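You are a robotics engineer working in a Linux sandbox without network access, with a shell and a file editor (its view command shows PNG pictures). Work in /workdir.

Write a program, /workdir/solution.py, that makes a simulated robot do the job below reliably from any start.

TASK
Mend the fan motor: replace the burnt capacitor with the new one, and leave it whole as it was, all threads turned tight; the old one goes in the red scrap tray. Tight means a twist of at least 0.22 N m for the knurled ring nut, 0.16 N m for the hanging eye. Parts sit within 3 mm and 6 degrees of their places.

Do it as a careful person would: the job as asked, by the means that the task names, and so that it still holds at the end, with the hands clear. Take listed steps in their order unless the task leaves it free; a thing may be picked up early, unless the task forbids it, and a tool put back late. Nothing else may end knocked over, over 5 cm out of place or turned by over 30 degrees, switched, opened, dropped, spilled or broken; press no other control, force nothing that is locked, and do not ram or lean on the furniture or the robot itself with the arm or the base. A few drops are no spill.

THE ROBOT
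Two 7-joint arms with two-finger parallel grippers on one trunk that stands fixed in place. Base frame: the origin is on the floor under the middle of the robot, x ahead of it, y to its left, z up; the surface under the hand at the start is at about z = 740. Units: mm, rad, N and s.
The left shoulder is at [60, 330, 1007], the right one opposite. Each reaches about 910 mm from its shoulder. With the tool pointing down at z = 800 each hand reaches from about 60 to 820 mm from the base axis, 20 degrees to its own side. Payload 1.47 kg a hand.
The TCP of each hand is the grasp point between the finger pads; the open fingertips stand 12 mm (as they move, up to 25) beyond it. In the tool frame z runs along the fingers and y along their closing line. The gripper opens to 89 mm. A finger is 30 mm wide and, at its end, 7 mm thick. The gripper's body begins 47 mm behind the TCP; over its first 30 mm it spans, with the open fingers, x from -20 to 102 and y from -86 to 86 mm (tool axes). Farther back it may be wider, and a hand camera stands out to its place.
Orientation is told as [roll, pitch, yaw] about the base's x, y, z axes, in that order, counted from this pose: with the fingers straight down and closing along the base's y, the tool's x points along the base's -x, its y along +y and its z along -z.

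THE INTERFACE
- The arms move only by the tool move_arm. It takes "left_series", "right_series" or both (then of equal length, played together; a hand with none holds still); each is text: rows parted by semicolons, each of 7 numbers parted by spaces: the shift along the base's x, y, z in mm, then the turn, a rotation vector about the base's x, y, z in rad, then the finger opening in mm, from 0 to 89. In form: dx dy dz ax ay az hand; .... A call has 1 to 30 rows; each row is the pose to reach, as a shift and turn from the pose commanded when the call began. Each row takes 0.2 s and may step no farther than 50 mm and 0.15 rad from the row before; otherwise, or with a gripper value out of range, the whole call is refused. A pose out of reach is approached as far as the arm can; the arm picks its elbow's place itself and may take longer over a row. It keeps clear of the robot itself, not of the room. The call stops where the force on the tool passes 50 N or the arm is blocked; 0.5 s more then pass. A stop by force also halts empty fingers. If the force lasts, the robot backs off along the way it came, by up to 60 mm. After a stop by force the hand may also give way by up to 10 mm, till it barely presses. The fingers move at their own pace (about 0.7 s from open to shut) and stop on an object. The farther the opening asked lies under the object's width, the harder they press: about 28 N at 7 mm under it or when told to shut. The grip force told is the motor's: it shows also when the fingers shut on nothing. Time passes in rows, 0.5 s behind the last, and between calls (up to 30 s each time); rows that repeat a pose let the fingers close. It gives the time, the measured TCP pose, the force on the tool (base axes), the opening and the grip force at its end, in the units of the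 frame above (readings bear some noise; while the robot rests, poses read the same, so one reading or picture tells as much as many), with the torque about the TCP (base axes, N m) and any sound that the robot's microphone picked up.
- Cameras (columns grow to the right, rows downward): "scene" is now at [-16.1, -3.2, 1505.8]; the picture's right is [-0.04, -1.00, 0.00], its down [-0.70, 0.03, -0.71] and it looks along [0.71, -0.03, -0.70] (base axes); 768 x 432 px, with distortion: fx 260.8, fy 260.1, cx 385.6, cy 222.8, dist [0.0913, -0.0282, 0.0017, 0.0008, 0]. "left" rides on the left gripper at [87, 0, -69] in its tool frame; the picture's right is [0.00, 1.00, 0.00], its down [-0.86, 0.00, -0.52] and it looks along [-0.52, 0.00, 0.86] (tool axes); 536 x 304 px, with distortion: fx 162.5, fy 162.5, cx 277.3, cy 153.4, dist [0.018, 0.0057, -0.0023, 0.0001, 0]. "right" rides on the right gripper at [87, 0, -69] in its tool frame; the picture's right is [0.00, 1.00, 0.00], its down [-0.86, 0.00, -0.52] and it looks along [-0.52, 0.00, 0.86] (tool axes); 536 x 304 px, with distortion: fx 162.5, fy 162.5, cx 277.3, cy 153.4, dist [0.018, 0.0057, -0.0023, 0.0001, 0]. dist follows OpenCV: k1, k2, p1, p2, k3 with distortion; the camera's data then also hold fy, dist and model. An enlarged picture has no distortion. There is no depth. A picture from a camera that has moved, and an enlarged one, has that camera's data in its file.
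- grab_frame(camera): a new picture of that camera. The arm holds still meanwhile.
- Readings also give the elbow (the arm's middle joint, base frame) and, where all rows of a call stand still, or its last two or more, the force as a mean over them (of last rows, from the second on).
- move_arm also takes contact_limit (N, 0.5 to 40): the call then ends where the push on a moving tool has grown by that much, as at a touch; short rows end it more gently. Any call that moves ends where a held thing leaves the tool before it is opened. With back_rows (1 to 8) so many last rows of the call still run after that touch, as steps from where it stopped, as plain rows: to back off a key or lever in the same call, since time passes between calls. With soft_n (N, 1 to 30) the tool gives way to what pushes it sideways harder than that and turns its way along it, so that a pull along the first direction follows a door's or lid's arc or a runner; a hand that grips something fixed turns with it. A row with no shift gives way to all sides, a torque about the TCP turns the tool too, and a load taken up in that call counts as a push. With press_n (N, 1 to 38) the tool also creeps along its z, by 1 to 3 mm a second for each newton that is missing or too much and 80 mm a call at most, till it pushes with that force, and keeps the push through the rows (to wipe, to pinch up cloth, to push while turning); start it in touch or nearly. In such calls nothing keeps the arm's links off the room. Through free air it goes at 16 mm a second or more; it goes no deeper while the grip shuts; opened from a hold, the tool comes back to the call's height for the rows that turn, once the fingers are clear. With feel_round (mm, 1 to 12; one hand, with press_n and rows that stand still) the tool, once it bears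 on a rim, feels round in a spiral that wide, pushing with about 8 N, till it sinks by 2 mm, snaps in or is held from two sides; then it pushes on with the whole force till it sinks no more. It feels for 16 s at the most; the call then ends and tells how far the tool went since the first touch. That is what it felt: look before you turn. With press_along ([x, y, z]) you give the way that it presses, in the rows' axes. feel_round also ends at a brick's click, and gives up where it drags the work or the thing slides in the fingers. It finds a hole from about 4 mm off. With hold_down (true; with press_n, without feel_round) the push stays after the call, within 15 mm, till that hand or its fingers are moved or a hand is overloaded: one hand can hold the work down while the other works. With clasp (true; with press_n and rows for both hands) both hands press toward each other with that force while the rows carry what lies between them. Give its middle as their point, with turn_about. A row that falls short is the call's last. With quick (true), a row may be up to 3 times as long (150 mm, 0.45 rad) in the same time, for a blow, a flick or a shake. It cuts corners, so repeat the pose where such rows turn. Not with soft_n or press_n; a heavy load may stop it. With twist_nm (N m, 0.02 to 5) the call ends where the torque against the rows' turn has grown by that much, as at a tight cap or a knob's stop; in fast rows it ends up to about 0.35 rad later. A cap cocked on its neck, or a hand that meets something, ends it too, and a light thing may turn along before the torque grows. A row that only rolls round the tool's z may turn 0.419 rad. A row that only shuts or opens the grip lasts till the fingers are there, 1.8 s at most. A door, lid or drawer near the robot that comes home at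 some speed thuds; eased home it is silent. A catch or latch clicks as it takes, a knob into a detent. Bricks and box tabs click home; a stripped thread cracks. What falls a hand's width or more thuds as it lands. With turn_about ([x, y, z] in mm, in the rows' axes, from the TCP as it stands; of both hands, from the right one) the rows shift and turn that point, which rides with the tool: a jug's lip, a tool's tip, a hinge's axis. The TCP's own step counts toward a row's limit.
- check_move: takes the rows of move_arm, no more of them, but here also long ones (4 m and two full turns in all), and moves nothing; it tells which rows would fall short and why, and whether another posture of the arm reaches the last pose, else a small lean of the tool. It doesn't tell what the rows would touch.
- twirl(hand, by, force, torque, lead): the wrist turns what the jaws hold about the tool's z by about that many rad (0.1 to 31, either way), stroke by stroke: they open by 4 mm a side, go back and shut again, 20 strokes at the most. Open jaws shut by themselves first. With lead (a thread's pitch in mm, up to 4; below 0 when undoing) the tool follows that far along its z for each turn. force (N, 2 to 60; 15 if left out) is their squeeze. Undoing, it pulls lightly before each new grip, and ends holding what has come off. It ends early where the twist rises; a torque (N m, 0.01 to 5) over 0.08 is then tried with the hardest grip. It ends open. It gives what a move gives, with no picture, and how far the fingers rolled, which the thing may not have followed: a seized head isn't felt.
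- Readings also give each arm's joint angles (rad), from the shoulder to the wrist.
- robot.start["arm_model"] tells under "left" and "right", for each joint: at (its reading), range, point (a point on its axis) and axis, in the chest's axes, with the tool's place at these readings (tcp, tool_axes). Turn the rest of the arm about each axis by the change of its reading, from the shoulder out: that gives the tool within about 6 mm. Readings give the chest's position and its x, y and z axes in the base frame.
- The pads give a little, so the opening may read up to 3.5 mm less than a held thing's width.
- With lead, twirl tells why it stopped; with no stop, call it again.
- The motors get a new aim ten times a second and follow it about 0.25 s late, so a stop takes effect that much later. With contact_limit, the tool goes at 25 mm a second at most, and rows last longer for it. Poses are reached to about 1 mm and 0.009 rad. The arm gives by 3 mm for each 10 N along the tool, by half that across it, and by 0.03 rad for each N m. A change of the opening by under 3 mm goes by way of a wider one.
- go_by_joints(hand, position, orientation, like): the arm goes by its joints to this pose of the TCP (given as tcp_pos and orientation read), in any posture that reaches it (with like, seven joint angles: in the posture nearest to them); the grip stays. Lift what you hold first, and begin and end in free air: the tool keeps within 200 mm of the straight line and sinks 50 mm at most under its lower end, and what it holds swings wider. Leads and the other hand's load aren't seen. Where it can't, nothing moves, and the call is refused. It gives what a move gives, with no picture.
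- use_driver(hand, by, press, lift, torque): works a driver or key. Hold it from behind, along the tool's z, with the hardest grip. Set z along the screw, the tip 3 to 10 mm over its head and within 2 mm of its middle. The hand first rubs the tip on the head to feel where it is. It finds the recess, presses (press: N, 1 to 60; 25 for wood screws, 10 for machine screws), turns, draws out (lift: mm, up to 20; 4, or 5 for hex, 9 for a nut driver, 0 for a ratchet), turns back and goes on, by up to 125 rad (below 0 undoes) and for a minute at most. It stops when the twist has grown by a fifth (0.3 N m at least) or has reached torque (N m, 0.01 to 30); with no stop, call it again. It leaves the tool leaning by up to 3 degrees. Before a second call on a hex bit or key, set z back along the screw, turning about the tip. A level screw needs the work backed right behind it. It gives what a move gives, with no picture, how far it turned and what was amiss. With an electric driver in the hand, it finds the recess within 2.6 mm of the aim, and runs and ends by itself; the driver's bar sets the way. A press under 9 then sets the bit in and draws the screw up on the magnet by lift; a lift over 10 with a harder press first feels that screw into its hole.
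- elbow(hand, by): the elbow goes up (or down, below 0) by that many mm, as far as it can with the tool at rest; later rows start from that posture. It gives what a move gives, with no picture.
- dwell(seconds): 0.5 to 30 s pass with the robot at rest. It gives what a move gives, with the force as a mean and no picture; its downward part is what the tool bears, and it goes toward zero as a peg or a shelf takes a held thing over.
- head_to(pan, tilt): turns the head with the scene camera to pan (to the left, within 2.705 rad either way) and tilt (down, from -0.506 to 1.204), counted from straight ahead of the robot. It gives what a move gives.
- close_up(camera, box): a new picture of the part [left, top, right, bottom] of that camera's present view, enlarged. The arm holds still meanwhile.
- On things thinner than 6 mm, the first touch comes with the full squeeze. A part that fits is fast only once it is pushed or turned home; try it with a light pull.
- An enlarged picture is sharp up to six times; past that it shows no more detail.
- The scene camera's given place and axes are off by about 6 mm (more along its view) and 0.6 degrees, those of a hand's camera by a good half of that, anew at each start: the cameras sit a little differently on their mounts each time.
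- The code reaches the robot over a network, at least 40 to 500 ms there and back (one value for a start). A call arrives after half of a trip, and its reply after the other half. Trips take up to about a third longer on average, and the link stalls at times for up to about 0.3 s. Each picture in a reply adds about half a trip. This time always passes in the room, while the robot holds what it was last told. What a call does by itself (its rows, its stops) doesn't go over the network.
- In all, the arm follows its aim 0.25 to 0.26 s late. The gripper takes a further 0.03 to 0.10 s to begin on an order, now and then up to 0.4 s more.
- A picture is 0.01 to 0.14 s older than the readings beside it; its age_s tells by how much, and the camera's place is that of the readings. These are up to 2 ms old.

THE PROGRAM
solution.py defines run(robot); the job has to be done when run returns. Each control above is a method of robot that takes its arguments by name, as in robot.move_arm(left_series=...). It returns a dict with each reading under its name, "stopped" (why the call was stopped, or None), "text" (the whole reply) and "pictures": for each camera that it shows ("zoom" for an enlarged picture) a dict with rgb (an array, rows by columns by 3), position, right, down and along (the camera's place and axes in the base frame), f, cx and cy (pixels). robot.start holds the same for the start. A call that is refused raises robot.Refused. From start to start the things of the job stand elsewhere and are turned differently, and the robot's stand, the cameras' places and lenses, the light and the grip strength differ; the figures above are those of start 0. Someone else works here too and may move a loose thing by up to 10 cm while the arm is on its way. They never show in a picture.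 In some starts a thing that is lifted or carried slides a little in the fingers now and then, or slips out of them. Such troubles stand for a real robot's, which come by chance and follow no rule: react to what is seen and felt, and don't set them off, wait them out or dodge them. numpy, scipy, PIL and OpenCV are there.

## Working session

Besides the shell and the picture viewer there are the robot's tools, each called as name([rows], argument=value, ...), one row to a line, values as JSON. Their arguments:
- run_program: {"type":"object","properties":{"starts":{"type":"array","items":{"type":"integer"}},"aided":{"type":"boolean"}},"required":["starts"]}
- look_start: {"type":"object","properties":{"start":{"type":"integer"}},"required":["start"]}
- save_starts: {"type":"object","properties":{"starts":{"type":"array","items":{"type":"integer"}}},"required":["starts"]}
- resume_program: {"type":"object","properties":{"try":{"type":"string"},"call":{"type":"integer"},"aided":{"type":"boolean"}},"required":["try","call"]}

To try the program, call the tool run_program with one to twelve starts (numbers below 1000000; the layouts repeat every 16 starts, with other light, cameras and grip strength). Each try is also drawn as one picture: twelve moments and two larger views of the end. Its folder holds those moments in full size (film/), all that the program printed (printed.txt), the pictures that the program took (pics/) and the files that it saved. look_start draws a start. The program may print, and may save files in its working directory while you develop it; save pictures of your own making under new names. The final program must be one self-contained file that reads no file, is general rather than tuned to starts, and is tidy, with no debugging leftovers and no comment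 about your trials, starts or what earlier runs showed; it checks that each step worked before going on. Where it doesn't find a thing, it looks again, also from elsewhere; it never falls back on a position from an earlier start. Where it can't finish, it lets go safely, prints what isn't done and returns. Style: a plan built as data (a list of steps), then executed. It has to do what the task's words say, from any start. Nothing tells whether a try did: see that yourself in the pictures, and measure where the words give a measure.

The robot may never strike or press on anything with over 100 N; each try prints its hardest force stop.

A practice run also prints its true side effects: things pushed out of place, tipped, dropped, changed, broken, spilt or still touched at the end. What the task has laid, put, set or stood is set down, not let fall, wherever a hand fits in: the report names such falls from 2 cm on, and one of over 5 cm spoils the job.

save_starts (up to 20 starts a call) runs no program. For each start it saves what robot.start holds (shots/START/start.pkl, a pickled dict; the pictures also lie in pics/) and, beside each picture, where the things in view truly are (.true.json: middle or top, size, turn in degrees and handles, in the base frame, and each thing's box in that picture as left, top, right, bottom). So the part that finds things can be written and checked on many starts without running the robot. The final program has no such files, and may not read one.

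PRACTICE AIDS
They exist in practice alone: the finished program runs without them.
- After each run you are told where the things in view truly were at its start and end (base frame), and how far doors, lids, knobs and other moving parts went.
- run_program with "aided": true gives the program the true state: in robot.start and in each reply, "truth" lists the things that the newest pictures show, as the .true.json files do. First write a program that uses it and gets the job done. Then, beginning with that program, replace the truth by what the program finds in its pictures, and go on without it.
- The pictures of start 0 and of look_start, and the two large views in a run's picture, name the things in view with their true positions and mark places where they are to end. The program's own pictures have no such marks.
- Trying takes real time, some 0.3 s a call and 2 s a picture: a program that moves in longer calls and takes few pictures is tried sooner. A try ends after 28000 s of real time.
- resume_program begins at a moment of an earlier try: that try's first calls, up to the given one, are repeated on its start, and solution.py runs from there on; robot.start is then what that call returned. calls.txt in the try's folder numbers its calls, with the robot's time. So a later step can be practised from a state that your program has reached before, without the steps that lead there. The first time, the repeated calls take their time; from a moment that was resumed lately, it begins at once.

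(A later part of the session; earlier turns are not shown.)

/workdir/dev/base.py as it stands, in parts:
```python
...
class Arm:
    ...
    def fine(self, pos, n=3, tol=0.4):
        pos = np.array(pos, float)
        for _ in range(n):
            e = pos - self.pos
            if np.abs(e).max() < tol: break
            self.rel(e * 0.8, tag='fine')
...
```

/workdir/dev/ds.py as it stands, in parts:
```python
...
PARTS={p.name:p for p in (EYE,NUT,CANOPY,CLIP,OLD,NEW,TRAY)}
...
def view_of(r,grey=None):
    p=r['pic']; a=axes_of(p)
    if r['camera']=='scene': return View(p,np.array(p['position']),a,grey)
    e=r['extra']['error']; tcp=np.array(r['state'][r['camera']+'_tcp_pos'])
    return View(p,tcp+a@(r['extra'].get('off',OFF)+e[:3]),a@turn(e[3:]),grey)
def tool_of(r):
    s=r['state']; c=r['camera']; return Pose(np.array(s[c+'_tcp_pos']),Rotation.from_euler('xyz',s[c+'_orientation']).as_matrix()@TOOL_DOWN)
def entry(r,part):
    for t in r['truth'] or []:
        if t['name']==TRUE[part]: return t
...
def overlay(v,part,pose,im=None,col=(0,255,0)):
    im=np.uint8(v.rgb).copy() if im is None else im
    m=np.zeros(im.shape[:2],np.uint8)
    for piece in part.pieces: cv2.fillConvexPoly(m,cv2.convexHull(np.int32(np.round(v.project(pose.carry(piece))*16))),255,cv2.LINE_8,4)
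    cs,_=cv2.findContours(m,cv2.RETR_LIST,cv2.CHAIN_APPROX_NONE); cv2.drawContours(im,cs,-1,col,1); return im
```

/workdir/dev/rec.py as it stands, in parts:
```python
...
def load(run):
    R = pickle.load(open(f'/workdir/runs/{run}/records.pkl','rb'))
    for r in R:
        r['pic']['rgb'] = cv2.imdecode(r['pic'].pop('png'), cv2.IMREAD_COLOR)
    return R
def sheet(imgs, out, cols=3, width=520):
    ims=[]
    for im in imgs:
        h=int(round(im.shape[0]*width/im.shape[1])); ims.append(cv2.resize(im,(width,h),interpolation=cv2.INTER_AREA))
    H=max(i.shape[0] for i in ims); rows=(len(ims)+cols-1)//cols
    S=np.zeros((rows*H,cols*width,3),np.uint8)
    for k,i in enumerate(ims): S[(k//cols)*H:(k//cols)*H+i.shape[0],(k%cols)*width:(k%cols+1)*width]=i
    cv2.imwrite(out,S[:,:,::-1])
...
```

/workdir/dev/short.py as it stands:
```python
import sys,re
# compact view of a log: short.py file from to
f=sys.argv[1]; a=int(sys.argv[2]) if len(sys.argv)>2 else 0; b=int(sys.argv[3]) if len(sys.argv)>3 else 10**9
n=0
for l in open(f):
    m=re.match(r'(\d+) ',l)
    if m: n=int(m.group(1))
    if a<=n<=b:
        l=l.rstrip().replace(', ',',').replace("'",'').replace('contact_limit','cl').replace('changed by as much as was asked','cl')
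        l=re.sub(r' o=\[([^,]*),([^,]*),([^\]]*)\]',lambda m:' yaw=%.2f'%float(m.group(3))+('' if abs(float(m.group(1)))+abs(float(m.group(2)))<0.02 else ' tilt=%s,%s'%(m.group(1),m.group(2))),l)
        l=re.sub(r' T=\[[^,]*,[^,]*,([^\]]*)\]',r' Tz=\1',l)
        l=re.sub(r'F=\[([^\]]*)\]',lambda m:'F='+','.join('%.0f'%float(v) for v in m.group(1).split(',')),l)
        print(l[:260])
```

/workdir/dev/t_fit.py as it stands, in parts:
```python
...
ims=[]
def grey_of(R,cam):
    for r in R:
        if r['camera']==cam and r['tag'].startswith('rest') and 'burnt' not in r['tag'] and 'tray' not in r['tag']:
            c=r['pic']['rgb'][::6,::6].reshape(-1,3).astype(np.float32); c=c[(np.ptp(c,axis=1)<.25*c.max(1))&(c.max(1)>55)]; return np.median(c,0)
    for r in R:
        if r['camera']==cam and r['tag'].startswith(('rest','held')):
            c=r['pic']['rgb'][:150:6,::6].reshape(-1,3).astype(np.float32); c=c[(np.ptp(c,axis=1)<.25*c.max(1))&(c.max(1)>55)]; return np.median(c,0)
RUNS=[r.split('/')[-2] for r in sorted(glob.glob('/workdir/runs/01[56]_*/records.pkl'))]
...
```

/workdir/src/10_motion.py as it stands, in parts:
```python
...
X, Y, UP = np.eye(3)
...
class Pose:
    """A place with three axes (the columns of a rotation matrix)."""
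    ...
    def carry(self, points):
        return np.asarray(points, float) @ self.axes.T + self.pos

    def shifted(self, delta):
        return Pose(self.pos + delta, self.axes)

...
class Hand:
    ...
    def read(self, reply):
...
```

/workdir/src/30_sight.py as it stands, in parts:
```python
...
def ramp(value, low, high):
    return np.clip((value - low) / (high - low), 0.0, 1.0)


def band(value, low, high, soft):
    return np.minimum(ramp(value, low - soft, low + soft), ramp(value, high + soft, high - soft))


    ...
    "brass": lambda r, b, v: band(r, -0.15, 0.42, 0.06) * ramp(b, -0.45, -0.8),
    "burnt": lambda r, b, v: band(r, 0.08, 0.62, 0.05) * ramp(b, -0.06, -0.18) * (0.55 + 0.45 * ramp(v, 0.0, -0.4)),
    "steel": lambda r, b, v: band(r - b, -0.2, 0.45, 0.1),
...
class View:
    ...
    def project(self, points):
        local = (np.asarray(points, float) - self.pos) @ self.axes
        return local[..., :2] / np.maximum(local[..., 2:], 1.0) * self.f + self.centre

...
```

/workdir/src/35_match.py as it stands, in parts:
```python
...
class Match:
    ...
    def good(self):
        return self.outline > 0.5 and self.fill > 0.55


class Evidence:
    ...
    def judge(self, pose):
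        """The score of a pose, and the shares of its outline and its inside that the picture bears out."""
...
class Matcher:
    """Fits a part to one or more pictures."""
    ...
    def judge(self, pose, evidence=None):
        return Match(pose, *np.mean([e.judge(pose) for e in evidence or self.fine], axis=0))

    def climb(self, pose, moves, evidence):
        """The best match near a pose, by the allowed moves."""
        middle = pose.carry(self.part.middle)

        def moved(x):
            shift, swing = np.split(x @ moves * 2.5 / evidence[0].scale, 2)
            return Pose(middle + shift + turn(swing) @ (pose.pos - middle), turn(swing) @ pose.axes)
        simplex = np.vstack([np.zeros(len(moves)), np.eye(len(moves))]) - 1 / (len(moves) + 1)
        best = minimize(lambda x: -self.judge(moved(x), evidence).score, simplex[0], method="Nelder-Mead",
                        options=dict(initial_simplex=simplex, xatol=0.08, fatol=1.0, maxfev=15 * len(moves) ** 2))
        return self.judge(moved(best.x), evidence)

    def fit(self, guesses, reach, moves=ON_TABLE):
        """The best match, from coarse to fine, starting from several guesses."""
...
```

View /tmp/a.png

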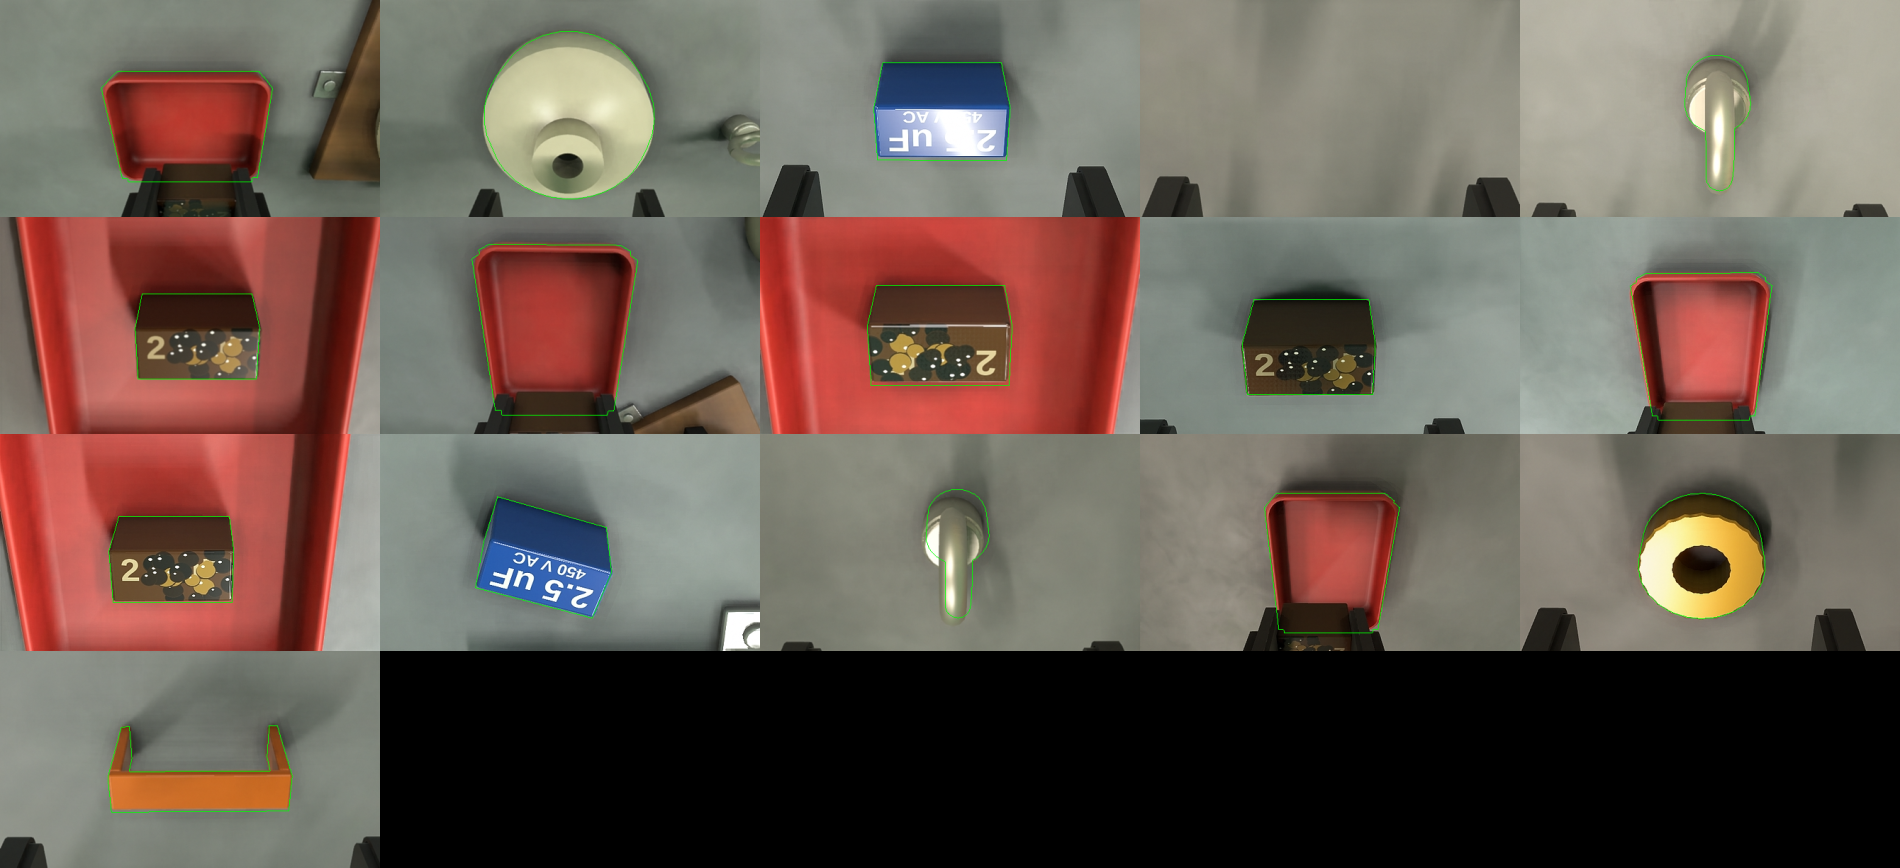

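```bash
cd /workdir; python3 - <<'E'
p='/workdir/src/35_match.py'; s=open(p).read()
s=s.replace("best = minimize(lambda x: -self.judge(moved(x), evidence).score, simplex[0], method=\"Nelder-Mead\",","best = minimize(lambda x: 0.001 * x @ x - self.judge(moved(x), evidence).score, simplex[0], method=\"Nelder-Mead\",")
s=s.replace("return self.outline > 0.5 and self.fill > 0.55","return self.outline > 0.42 and self.fill > 0.35 and self.outline + self.fill > 1.05")
open(p,'w').write(s)
p='/workdir/src/30_sight.py'; s=open(p).read()
s=s.replace('''band(r, 0.08, 0.62, 0.05) * ramp(b, -0.06, -0.18) * (0.55 + 0.45 * ramp(v, 0.0, -0.4)),''','''band(r, 0.06, 0.62 + 0.25 * ramp(v, -0.4, -0.8), 0.05) * ramp(r - b, 0.15, 0.3) * ramp(v, 0.6, -0.4) ** 0.5,''')
open(p,'w').write(s)
E
cat > dev/t_held.py <<'E'
exec(open('/workdir/dev/t_fit.py').read().split("if __name__")[0])
out=collections.defaultdict(list)
for run in RUNS:
    R=load(run)
    for r in R:
        if not r['tag'].startswith('held') or r['camera']!='left' or r['extra']['when']=='in': continue
        part=PARTS[r['tag'][5:]]
        if sys.argv[1:] and not any(a in part.name for a in sys.argv[1:]): continue
        v=view_of(r,grey_of(R,r['camera'])); g=Pose(*r['extra']['guess']); tool=tool_of(r); t=entry(r,part)
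        M=Matcher([v],part,g.pos); moves=np.vstack([np.c_[tool.axes.T,np.zeros((3,3))],[0,0,0,*(0.04*tool.axes[:,1])]])
        m0=M.climb(g,moves[:3],M.fine)
        m=M.fit([g.shifted(-d*UP) for d in (0,5,10,16)],8,moves[:3])
        mid=g.carry(part.middle); e=(m.pose.carry(part.middle)-mid)@tool.axes; e0=(m0.pose.carry(part.middle)-mid)@tool.axes
        tr=(t['centre']-mid)@tool.axes; px=(v.project(m.pose.carry(part.middle))-v.project(mid))/M.fine[0].scale
        row=[*e,*px,m.score-m0.score,m.score-M.judge(g).score,m.outline,m.fill]
        if np.abs(tr).max()>2.6 or np.abs(e).max()>2.5 or not m.good:
            print(run,part.name,r['extra']['when'],'true',np.round(tr,1),np.round(row,2)); ims.append(overlay(v,part,m.pose,overlay(v,part,g,col=(255,255,0))))
        if np.abs(tr).max()<2.6: out[part.name].append(row)
np.set_printoptions(suppress=True,linewidth=200)
for k in sorted(out):
    a=np.array(out[k]); print('%-16s'%k,len(a),'mean',np.round(a[:,:5].mean(0),1),'sd',np.round(a[:,:5].std(0),1),'max gain',np.round(a[:,5:7].max(0),2),'min',np.round(a[:,7:].min(0),2))
if ims: sheet(ims[:30],'/tmp/a.png',6,320)
E
python3 dev/t_held.py 2>&1 | cut -c1-170 | tail -50
```

```text
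016_start24 hanging eye lifted true [ 0.5 -0.6 -1.7] [-1.33 -2.89  0.58 -3.45  0.63 -0.02  0.15  0.57  0.67]
016_start24 hanging eye over true [ 0.6 -0.2 -1.6] [-19.75  -5.91  10.11  -6.24   7.09  -0.02   0.11   0.54   0.7 ]
016_start25 hanging eye out true [-0.1 -0.5 -0.4] [  6.2   -0.4   17.28  -0.62 -17.94  -0.19  -0.11   0.5    0.62]
016_start25 hanging eye before down true [2.1 0.9 0.1] [-7.75 -2.5   3.48 -3.01  3.82  0.12  0.13  0.58  0.72]
016_start25 canopy out true [ 0.2 -0.1 -0.8] [ 0.77 -0.25 -0.56 -0.28 -0.37 -0.    0.02  0.33  0.96]
016_start25 clip out true [-0.5 -0.2  0.1] [-7.32  1.92  7.51  1.76  0.41  0.02  0.88  0.88  0.8 ]
016_start25 burnt capacitor out true [ 0.1 -0.7 -0.4] [-1.99  0.35  2.97  0.3  -0.53 -0.    0.89  0.87  0.89]
016_start25 burnt capacitor before down true [0.7 0.2 0.1] [-3.38  0.94  4.34  0.87 -0.38  0.    0.97  0.94  0.85]
016_start25 new capacitor lifted true [-0.5  0.1 -0.1] [-2.44  0.18  3.03  0.11 -0.18  0.    1.23  0.92  0.78]
016_start25 new capacitor before down true [ 0.1 -0.  -0.5] [-2.31  0.19  2.8   0.13 -0.13  0.    1.14  0.91  0.77]
016_start25 new capacitor lifted true [ 0.  -0.3 -0.2] [-3.76 -0.2   4.74 -0.33 -0.38  0.01  1.48  1.01  0.87]
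016_start25 new capacitor over true [1.  0.2 0.3] [-2.12  0.25  3.3   0.18 -0.66  0.    1.45  1.02  0.82]
016_start25 canopy lifted true [-0.1 -0.  -0.5] [ 0.15  0.31 -2.58  0.43  1.71  0.05  0.07  0.6   0.92]
016_start25 canopy over true [-0.1  0.2 -0.2] [-0.59  0.35  0.47  0.4   0.25 -0.    0.05  0.36  0.94]
016_start27 hanging eye out true [-0.2 -0.5 -1.7] [-2.11 -3.15  3.69 -3.49 -1.27 -0.07 -0.05  0.44  0.68]
016_start27 hanging eye before down true [ 0.4  0.6 -1.7] [-4.41 -3.3   0.47 -3.76  3.34  0.08  0.12  0.54  0.71]
016_start27 clip before down true [-0.1 -0.1  0.5] [-7.13  1.49  6.96  1.76  0.35  0.21  1.07  0.95  0.8 ]
016_start27 burnt capacitor out true [ 0.5 -0.3  0.2] [-2.29  0.09  2.76  0.18 -0.29  0.04  1.14  0.83  0.92]
016_start27 burnt capacitor before down true [-0.1  0.   1.3] [-1.77  0.07  3.59  0.17 -1.34  0.    0.98  0.84  0.93]
016_start27 new capacitor lifted true [-0.4 -0.3 -0.2] [-4.69 -0.07  5.01  0.07  0.08  0.65  1.55  0.85  0.59]
016_start27 new capacitor over true [-0.8 -0.2 -0.1] [-2.78  0.12  3.15  0.22 -0.08  0.71  1.62  1.01  0.87]
016_start27 clip lifted true [ 0.4 -0.2 -0.4] [-6.81  1.57  6.79  1.85  0.18  0.22  1.09  0.94  0.8 ]
016_start27 canopy over true [-0.4  0.1 -0.7] [-0.41 -0.06  0.4  -0.06  0.1  -0.    0.02  0.34  0.92]
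016_start27 hanging eye lifted true [-0.4 -0.4 -1. ] [-3.76 -3.11 -0.69 -3.62  3.78  0.1   0.17  0.54  0.71]
016_start27 hanging eye over true [-0.6 -0.2 -0.3] [-5.38  0.19 -6.94  0.11 10.83  0.    0.07  0.43  0.65]
016_start28 hanging eye out true [ 0.6  0.4 -0.3] [  2.77   1.12  17.52   1.17 -15.11  -0.13   0.28   0.44   0.6 ]
016_start28 hanging eye before down true [ 0.6  0.1 -0.4] [-5.09 -2.12  0.1  -2.48  4.35  0.15  0.43  0.57  0.66]
016_start28 ring nut out true [-0.7  0.3  0.9] [-2.83  0.6   1.37  0.62  1.2   0.    1.35  0.79  0.92]
016_start28 ring nut before down true [ 0.1 -0.1  0.7] [-2.95  0.43  1.6   0.44  1.13 -0.    1.27  0.89  0.91]
016_start28 canopy out true [ 0.3 -0.2  0.4] [-1.64  0.86 -0.42  1.05  1.94 -0.07  0.29  0.35  0.94]
016_start28 canopy before down true [-0.1  0.1  0. ] [-1.81  0.57 -0.36  0.69  2.06  0.    0.38  0.42  0.94]
016_start28 clip out true [-0.6 -0.   0.8] [-3.31  0.56  1.1   0.6   1.9   0.16  1.85  0.82  0.69]
016_start28 clip before down true [-0.2 -0.4  0.2] [-3.17  0.49  1.83  0.53  1.22  0.1   2.16  0.87  0.82]
016_start28 burnt capacitor out true [-0.2 -0.1  1.5] [-3.94  0.7   2.56  0.74  1.3   0.6   1.3   0.97  0.89]
016_start28 burnt capacitor before down true [-0.3 -0.2  0.1] [-5.15  1.15  3.63  1.2   1.48  0.83  1.46  1.    0.87]
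016_start28 new capacitor lifted true [ 0.2 -0.5 -0.4] [-4.6   1.01  2.94  1.06  1.58  1.05  1.41  0.9   0.69]
016_start28 new capacitor over true [0.7 0.  0.3] [-3.18  0.67  1.88  0.71  1.22  0.    1.87  1.09  0.84]
016_start28 clip lifted true [-0.1 -0.1  0.2] [-2.99  0.47  1.71  0.51  1.18  0.77  1.93  0.86  0.81]
016_start31 hanging eye out true [-0.5  0.2 -0.2] [-5.67 -0.41  5.8  -0.7   0.07  0.05  0.07  0.56  0.67]
016_start31 hanging eye before down true [-0.7  0.  -0.4] [-5.54 -0.49  5.08 -0.77  0.52  0.09  0.15  0.6   0.64]
016_start31 canopy out true [ 0.1 -0.2  0.1] [-1.3   1.57  0.29  1.89  1.07 -0.    0.16  0.31  0.95]
016_start31 canopy before down true [ 1.   0.5 -0.1] [-0.85  1.31 -0.11  1.59  0.93  0.    0.16  0.42  0.95]
016_start31 burnt capacitor out true [ 0.5 -0.1  1. ] [-3.35  1.47  3.    1.45  0.41  0.5   1.27  0.89  0.92]
016_start31 burnt capacitor before down true [0.4 0.4 0.1] [-4.62  2.09  4.18  2.05  0.53  0.67  1.43  0.93  0.88]
burnt capacitor  27 mean [-2.8  0.4  2.8  0.4  0.1] sd [0.9 0.6 0.8 0.6 0.6] max gain [0.83 1.46] min [0.8 0.7]
canopy           45 mean [-0.3  0.2 -0.5  0.2  0.7] sd [0.9 0.5 1.  0.5 1. ] max gain [0.05 0.45] min [0.27 0.87]
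clip             45 mean [-2.9  0.3  2.8  0.3  0.2] sd [2.5 0.9 2.2 1.  0.6] max gain [0.86 2.16] min [0.72 0.6 ]
hanging eye      38 mean [-4.7 -1.6  3.1 -1.8  1.5] sd [5.2 2.1 6.4 2.4 6.4] max gain [0.26 0.53] min [0.4 0.6]
new capacitor    30 mean [-2.9  0.1  3.1  0.1  0. ] sd [1.1 0.4 1.3 0.4 0.7] max gain [1.05 1.87] min [0.65 0.43]
ring nut         45 mean [-0.9  0.2  1.3  0.1 -0.2] sd [0.8 0.4 0.5 0.4 0.6] max gain [0.01 1.43] min [0.69 0.75]
```

```bash
cd /workdir; grep -h "# twists" runs/01[56]*/log.txt | cut -c1-200; grep -h "# excess" runs/01[56]*/log.txt | awk '{k=$3" "$4; if(NF==4)k=$3; a[k]=a[k]" "sprintf("%.1f",$NF)} END{for(k in a)print k,a[k]}'; python3 dev/short.py runs/016_start24/log.txt | sed -n '/===== screw_on hanging/,$p' | tail -26 | cut -c1-150;  python3 - <<'E'
import pickle
for k in range(16):
    s=pickle.load(open(f'/workdir/shots/{k}/start.pkl','rb'))
print(s['text'][:1500])
E
```

```text
   # twists knurled ring nut [0.23, 0.38, 0.29, 0.35]
   # twists hanging eye [0.23, 0.25, 0.19, 0.27, 0.3]
   # twists knurled ring nut [0.15, 0.21, 0.28, 0.43, 0.33]
   # twists hanging eye [0.23, 0.19, 0.28, 0.24, 0.33]
   # twists knurled ring nut [0.05, 0.3, 0.38, 0.33]
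   # twists hanging eye [0.16, 0.19, 0.26, 0.23, 0.25]
   # twists knurled ring nut [0.18, 0.37, 0.26, 0.44]
   # twists hanging eye [0.16, 0.18, 0.29, 0.26]
   # twists knurled ring nut [0.01, -0.03, 0.13, 0.17, 0.25, 0.31, 0.16, 0.21, 0.33, 0.44, 0.42]
   # twists hanging eye [0.16, 0.21, 0.24, 0.31]
clip  -0.4 -0.7 -1.3 -0.3 -1.1 -1.2 -0.2 -0.5 -0.3
new capacitor  -0.3 -0.4 -1.6 0.1 -0.8 0.3 0.5 -0.1 0.1 -0.7
knurled ring  0.1 -0.7 0.3 0.3 0.2
hanging eye  -1.0 -1.9 0.4 0.6 0.6
canopy  -0.0 -0.4 -0.7 0.3 -0.9 0.3 0.1 -0.2 0.2
455 t=705.0 l [1: 0 0 0 0 0 0 55] p=[599.6,150.6,936.1] yaw=0.04 F=0,0,-0 Tz=0.02 op=55.0 j7=-2.64
456 t=707.2 l [8: 0 0 0 0 0 3.14 55] p=[599.6,150.9,936.2] yaw=-3.10 F=0,0,0 Tz=0.02 op=55.0 j7=0.39
457 t=708.1 l [1: 0.332 -0.39 2.26 0.0015 0.0017 -0.0021 55] p=[599.5,149.4,938.8] yaw=-3.10 F=0,0,0 Tz=0.02 op=55.0 j7=0.39
458 t=709.0 l [1: 0.411 0.81 0.181 -0.0039 -0.0018 0.0035 55] p=[599.3,150.2,938.9] yaw=-3.10 F=0,-0,0 Tz=-0.01 op=55.0 j7=0.39
459 t=710.2 l [1: 0 0 0 0 0 0 0] p=[599.3,149.8,938.8] yaw=-3.10 F=-0,-1,0 Tz=-0.01 op=8.4 j7=0.39
460 t=713.1 l [11: 0 0 0 0 0 -3.14 0]{press_n: 4,soft_n: 2,twist_nm: 0.1} p=[600.5,150.1,938.0] yaw=0.04 F=1,-2,4 Tz=0.05 op=8.4 j7=-2.64
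461 t=714.7 l [1: 0 0 0 0 0 0 55] p=[600.5,150.6,937.8] yaw=0.04 F=-2,-0,-1 Tz=0.0 op=54.8 j7=-2.64
462 t=717.0 l [8: 0 0 0 0 0 3.14 55] p=[599.3,151.1,937.2] yaw=-3.09 F=-0,1,-1 Tz=-0.02 op=54.8 j7=0.39
463 t=717.8 l [1: 0.572 -0.55 1.46 -0.0002 0.004 -0.0069 55] p=[599.2,150.0,937.2] yaw=-3.11 F=0,0,-0 Tz=0.0 op=54.8 j7=0.38
464 t=718.7 l [1: 0.651 0.33 1.46 0.0001 -0.0024 0.0043 55] p=[600.4,150.0,939.0] yaw=-3.10 F=-0,0,-0 Tz=-0.02 op=54.8 j7=0.39
465 t=719.9 l [1: 0 0 0 0 0 0 0] p=[600.5,149.9,939.1] yaw=-3.10 F=1,-1,-0 Tz=0.03 op=8.3 j7=0.39
466 t=721.5 l [11: 0 0 0 0 0 -3.14 0]{press_n: 4,soft_n: 2,twist_nm: 0.1} p=[600.3,149.5,938.9] yaw=2.23 F=1,1,0 Tz=-0.17 op=8.3 j7=-0.53 STOP row 5 t
467 t=723.0 l [4: 0 0 0 0 0 -0.05 0] p=[600.3,149.5,938.9] yaw=2.19 F=0,-1,0 Tz=0.16 op=8.3 j7=-0.57
468 t=724.4 l [4: 0 0 0 0 0 -0.05 0] p=[600.3,149.5,938.9] yaw=2.14 F=1,0,0 Tz=0.18 op=8.3 j7=-0.62
469 t=725.9 l [4: 0 0 0 0 0 -0.05 0] p=[600.3,149.5,938.9] yaw=2.09 F=-3,0,1 Tz=0.29 op=8.3 j7=-0.67
470 t=727.3 l [4: 0 0 0 0 0 -0.05 0] p=[600.2,149.5,938.9] yaw=2.05 F=-1,2,1 Tz=0.26 op=8.3 j7=-0.71
   # twists hanging eye [0.16,0.18,0.29,0.26]
471 t=728.6 l [1: 0 0 0 0 0 0 55] p=[601.1,149.4,938.1] yaw=2.04 F=0,0,0 Tz=0.01 op=54.7 j7=-0.72
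472 t=729.4 l [1: -1.09 1.01 42.7 0 0 0 55] p=[600.6,149.1,981.5] yaw=2.04 F=-0,-0,-1 Tz=-0.04 op=54.7 j7=-0.73
473 t=730.6 l [1: 0 0 0 0 0 0 0] p=[600.7,149.1,982.5] yaw=2.04 F=-0,0,2 Tz=-0.01 op=0.0 j7=-0.73
474 t=732.9 l [8: -0 -0 -20 0 0 0 0]{cl: 4.0} p=[599.9,150.3,969.5] yaw=2.04 F=0,0,-0 Tz=0.0 op=0.0 j7=-0.73 STOP row 8 cl; the c
475 t=734.7 l [6: 0 0 0 0 0 0 0]{press_n: 4} p=[600.0,150.2,969.4] yaw=2.04 F=-2,1,4 Tz=-0.03 op=0.0 j7=-0.73
476 t=735.5 l [1: 0 0 20 0 0 0 0] p=[598.4,150.5,985.2] yaw=2.04 F=-1,-0,-0 Tz=0.01 op=0.0 j7=-0.73
   # excess hanging eye 0.5740577207667457
   # ===== rest
477 t=739.4 l [12: -328 390 165 -0.0005 -0.0009 1.16 0] p=[272.2,541.7,1149.9] yaw=-3.09 F=-0,-0,0 Tz=0.0 op=0.0 j7=-0.56
time: 0.0
left_tcp_pos: [345.8, 183.7, 1122.3]
left_orientation: [0.0, 0.0, 0.0]
left_wrist_force: [0.4, -0.6, -0.7]
left_ft_torque: [0.02, 0.0, 0.01]
left_opening: 88.6
left_gripper_force: 0.0
left_joint angles: [1.173, -0.599, -0.468, 2.061, -0.257, 1.625, -2.379]
left_elbow: [33.2, 454.6, 1275.2]
right_tcp_pos: [383.0, -81.6, 1131.0]
right_orientation: [0.0, 0.0, 0.0]
right_wrist_force: [0.1, 0.2, -0.6]
right_ft_torque: [0.04, 0.0, -0.04]
right_opening: 88.6
right_gripper_force: 0.1
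right_joint angles: [0.723, -0.218, -0.058, 1.801, -0.012, 1.559, -2.475]
right_elbow: [53.4, -342.2, 1304.2]
chest position: [-0.0, 0.1, 1006.8]
chest axes: [[1.0, -0.0002, 0.0], [0.0002, 1.0, 0.0], [0.0, 0.0, 1.0]]
head pan, tilt: [0.066, 0.812]
```

```bash
cd /workdir && ls && ls src dev && wc -l src/*.py && cat src/00*.py src/10_motion.py
```

```text
build.sh
dev
pics
runs
shots
solution.py
src
start0
dev:
aided.py
all.png
base.py
cal.py
cal2.py
cal3.py
ds.py
e1.py
e10.py
e11.py
e2.py
e3.py
e4.py
e5.py
e6.py
e7.py
e8.py
e9.py
log.py
m.png
mont.py
motion_old.py
rec.py
short.py
src_v1
t_chart.py
t_col.py
t_col2.py
t_eye.py
t_fit.py
t_held.py
t_shape.py

src:
10_motion.py
20_parts.py
30_sight.py
35_match.py
40_bench.py
50_job.py
  219 src/10_motion.py
  111 src/20_parts.py
  180 src/30_sight.py
  115 src/35_match.py
   91 src/40_bench.py
  414 src/50_job.py
 1130 total
"""Replaces the burnt capacitor of a fan motor and puts the motor together again.

The plan at the end of the file lists the steps. Units are mm, rad and N, in the robot's base frame.
"""
import itertools
import math
from dataclasses import dataclass
from functools import cached_property

import cv2
import numpy as np
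from scipy.optimize import least_squares, minimize
from scipy.spatial.transform import Rotation

X, Y, UP = np.eye(3)
TOOL_DOWN = np.diag([-1.0, 1.0, -1.0])
ROLL_LIMIT = 2.75   # of the wrist, as read
ROLL_PLANNED = 2.45  # of the wrist, as foreseen
STRETCH_LIMIT = 630.0


class Trouble(Exception):
    """A step did not work out."""


class Dropped(Trouble):
    """A part has left the fingers."""

    def __init__(self, part, pose):
        super().__init__(f"the {part.name} slipped out of the fingers")
        self.part, self.pose = part, pose


# ---------------------------------------------------------------- geometry

def wrap(angle):
    return (angle + math.pi) % (2 * math.pi) - math.pi


def turn(vector):
    return Rotation.from_rotvec(vector).as_matrix()


def turn_vector(axes):
    return Rotation.from_matrix(axes).as_rotvec()


def rot_z(angle):
    return turn([0.0, 0.0, angle])


def rot_y(angle):
    return turn([0.0, angle, 0.0])


def unit(vector):
    return np.asarray(vector, float) / np.linalg.norm(vector)


@dataclass(frozen=True, eq=False)
class Pose:
    """A place with three axes (the columns of a rotation matrix)."""
    pos: np.ndarray
    axes: np.ndarray

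    def __matmul__(self, other):
        return Pose(self.carry(other.pos), self.axes @ other.axes)

    def inverse(self):
        return Pose(-self.axes.T @ self.pos, self.axes.T)

    def carry(self, points):
        return np.asarray(points, float) @ self.axes.T + self.pos

    def shifted(self, delta):
        return Pose(self.pos + delta, self.axes)

    def spun(self, angle):
        return Pose(self.pos, rot_z(angle) @ self.axes)

    @property
    def yaw(self):
        return math.atan2(-self.axes[0, 1], self.axes[1, 1])


def upright(pos, yaw=0.0):
    return Pose(np.array(pos, float), rot_z(yaw))


def tool_pose(pos, yaw, lean=0.0):
    """The tool pointing down, turned by yaw; a positive lean raises the camera side."""
    return Pose(np.array(pos, float), rot_z(yaw) @ rot_y(lean) @ TOOL_DOWN)


# ---------------------------------------------------------------- the arms

def fingertip(opening):
    """How far the fingertips stand beyond the TCP at an opening."""
    return float(np.interp(opening, [0, 10, 25, 40, 55, 70, 89], [24.3, 25.2, 25.3, 24.2, 22.1, 18.9, 12.5]))


def hand_points(opening):
    """Points on the outline of the fingers, the gripper's body and the wrist, in the tool frame."""
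    half, tip = opening / 2, fingertip(opening)
    fingers = [(x, side * (half + out), z) for x in (-15, 0, 15) for side in (-1, 1)
               for out, z in ((0, tip), (8, tip), (17, tip - 18), (34, -25))]
    body = [(x, y, -47) for x in (-20, 0, 20) for y in np.linspace(-86, 86, 9)]
    camera = [(x, y, z) for x in (40, 60, 80, 102) for y in (-40, -20, 0, 20, 40) for z in (-47, -90)]
    wrist = [(r * math.cos(a), r * math.sin(a), z) for r, z in ((52, -100), (62, -170), (62, -250))
             for a in np.arange(16) * math.pi / 8]
    return np.array(fingers + body + camera + wrist, float)


class Hand:
    """One arm: its latest readings, its moves and what it holds."""

    def __init__(self, robot, side):
        self.robot, self.side = robot, side
        self.sign = 1.0 if side == "left" else -1.0
        self.shoulder = np.array([60.0, 330.0 * self.sign, 1007.0])
        self.load, self.hold, self.load_width = None, None, 0.0
        self.read(robot.start)
        self.grip = min(self.opening, 89.0)

    def read(self, reply):
        side = self.side
        self.pos = np.array(reply[side + "_tcp_pos"], float)
        self.pose = Pose(self.pos, Rotation.from_euler("xyz", reply[side + "_orientation"]).as_matrix() @ TOOL_DOWN)
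        self.opening = reply[side + "_opening"]
        self.force = np.array(reply[side + "_wrist_force"], float)
        self.twist = reply[side + "_ft_torque"][2]
        self.wrist_roll = self.sign * reply[side + "_joint angles"][6]
        self.stopped = reply["stopped"]
        self.text = reply["text"]

    def bearing(self, pos):
        return math.atan2(pos[1] - self.shoulder[1], pos[0] - self.shoulder[0])

    def roll_for(self, pose):
        """The wrist's roll at a pose: 0 with the camera facing away from the shoulder."""
        return wrap(pose.yaw - self.bearing(pose.pos) - math.pi)

    def stretch_for(self, pose):
        """The distance from the shoulder to the wrist joint at a pose."""
        wrist = pose.carry([0, 0, -247]) - self.shoulder
        along = wrist @ pose.axes[:, 2]
        return math.hypot(along, np.linalg.norm(wrist - along * pose.axes[:, 2]) - 76)

    def reaches(self, pose):
        return 210 < self.stretch_for(pose) < STRETCH_LIMIT and abs(self.roll_for(pose)) < ROLL_PLANNED

    def outline(self):
        """Points on the hand and on what it holds, in the tool frame."""
        points = hand_points(max(self.opening, self.grip))
        return np.vstack([points, self.hold.carry(self.load.points)]) if self.load else points

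    def play(self, rows, **options):
        text = "; ".join(" ".join(f"{value:.4f}" for value in [*row, self.grip]) for row in rows)
        try:
            self.read(self.robot.move_arm(**{self.side + "_series": text}, **options))
        except self.robot.Refused as refusal:
            raise Trouble(f"a move of the {self.side} arm was refused: {refusal}")
        if self.load and self.opening < 0.6 * self.load_width:
            part, self.load = self.load, None
            raise Dropped(part, self.pose @ self.hold)

    def stay(self, rows=1, **options):
        self.play([[0.0] * 6] * rows, **options)

    def set_grip(self, opening):
        self.grip = opening
        self.stay()

    def shift(self, delta, step=40.0, **options):
        count = min(max(1, math.ceil(np.linalg.norm(delta) / step)), 30)
        self.play([[*(delta * k / count), 0, 0, 0] for k in range(1, count + 1)], **options)

    def roll(self, angle, rise=0.0, step=0.41, rest=0, **options):
        count = max(1, math.ceil(abs(angle) / step))
        rows = [[0, 0, rise * k / count, 0, 0, angle * k / count] for k in range(1, count + 1)]
        self.play(rows + rows[-1:] * rest, **options)

    def way_to(self, goal):
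        """The straight way to a pose, as a function of 0..1, and the angle turned on it."""
        start = self.pose
        roll = self.wrist_roll - wrap(self.bearing(goal.pos) - self.bearing(start.pos))
        swings = wrap(goal.yaw - start.yaw) + 2 * math.pi * np.array([-1, 0, 1])
        swing = swings[np.argmin(np.abs(roll + swings + 0.25 * self.sign))]
        tilt = turn_vector(rot_z(-swing) @ goal.axes @ start.axes.T)

        def way(t):
            return Pose(start.pos + t * (goal.pos - start.pos), rot_z(swing * t) @ turn(tilt * t) @ start.axes)
        return way, abs(swing) + np.linalg.norm(tilt)

    def go(self, goal, step=45.0, **options):
        """Moves straight to a pose; tells whether it got there."""
        for _ in range(4):
            way, angle = self.way_to(goal)
            count = max(1, math.ceil(np.linalg.norm(goal.pos - self.pos) / step), math.ceil(angle / 0.14))
            poses = [way(k / count) for k in range(1, min(count, 20 if angle > 2.8 else 30) + 1)]
            self.play([[*(p.pos - self.pos), *turn_vector(p.axes @ self.pose.axes.T)] for p in poses], **options)
            if self.stopped or len(poses) == count:
                break
        return not self.stopped and np.linalg.norm(goal.pos - self.pos) < 8

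    def settle(self, goal, within=0.5, tries=3):
        """Takes out the small error that a move leaves."""
        for _ in range(tries):
            error, twist = goal.pos - self.pos, turn_vector(goal.axes @ self.pose.axes.T)
            if np.abs(error / [1, 1, 1.5]).max() < within and np.abs(twist).max() < 0.012:
                break
            if np.linalg.norm(error) > 10 or np.linalg.norm(twist) > 0.12:
                raise Trouble(f"the {self.side} hand did not get to its place")
            self.play([[*(0.8 * error), *(0.8 * twist)]])

    def lower(self, depth, force=4.0):
        """Goes down till something is felt; tells whether it was."""
        self.shift(-depth * UP, step=2.5, contact_limit=force)
        return bool(self.stopped)cat: 'src/00*.py': No such file or directory
```

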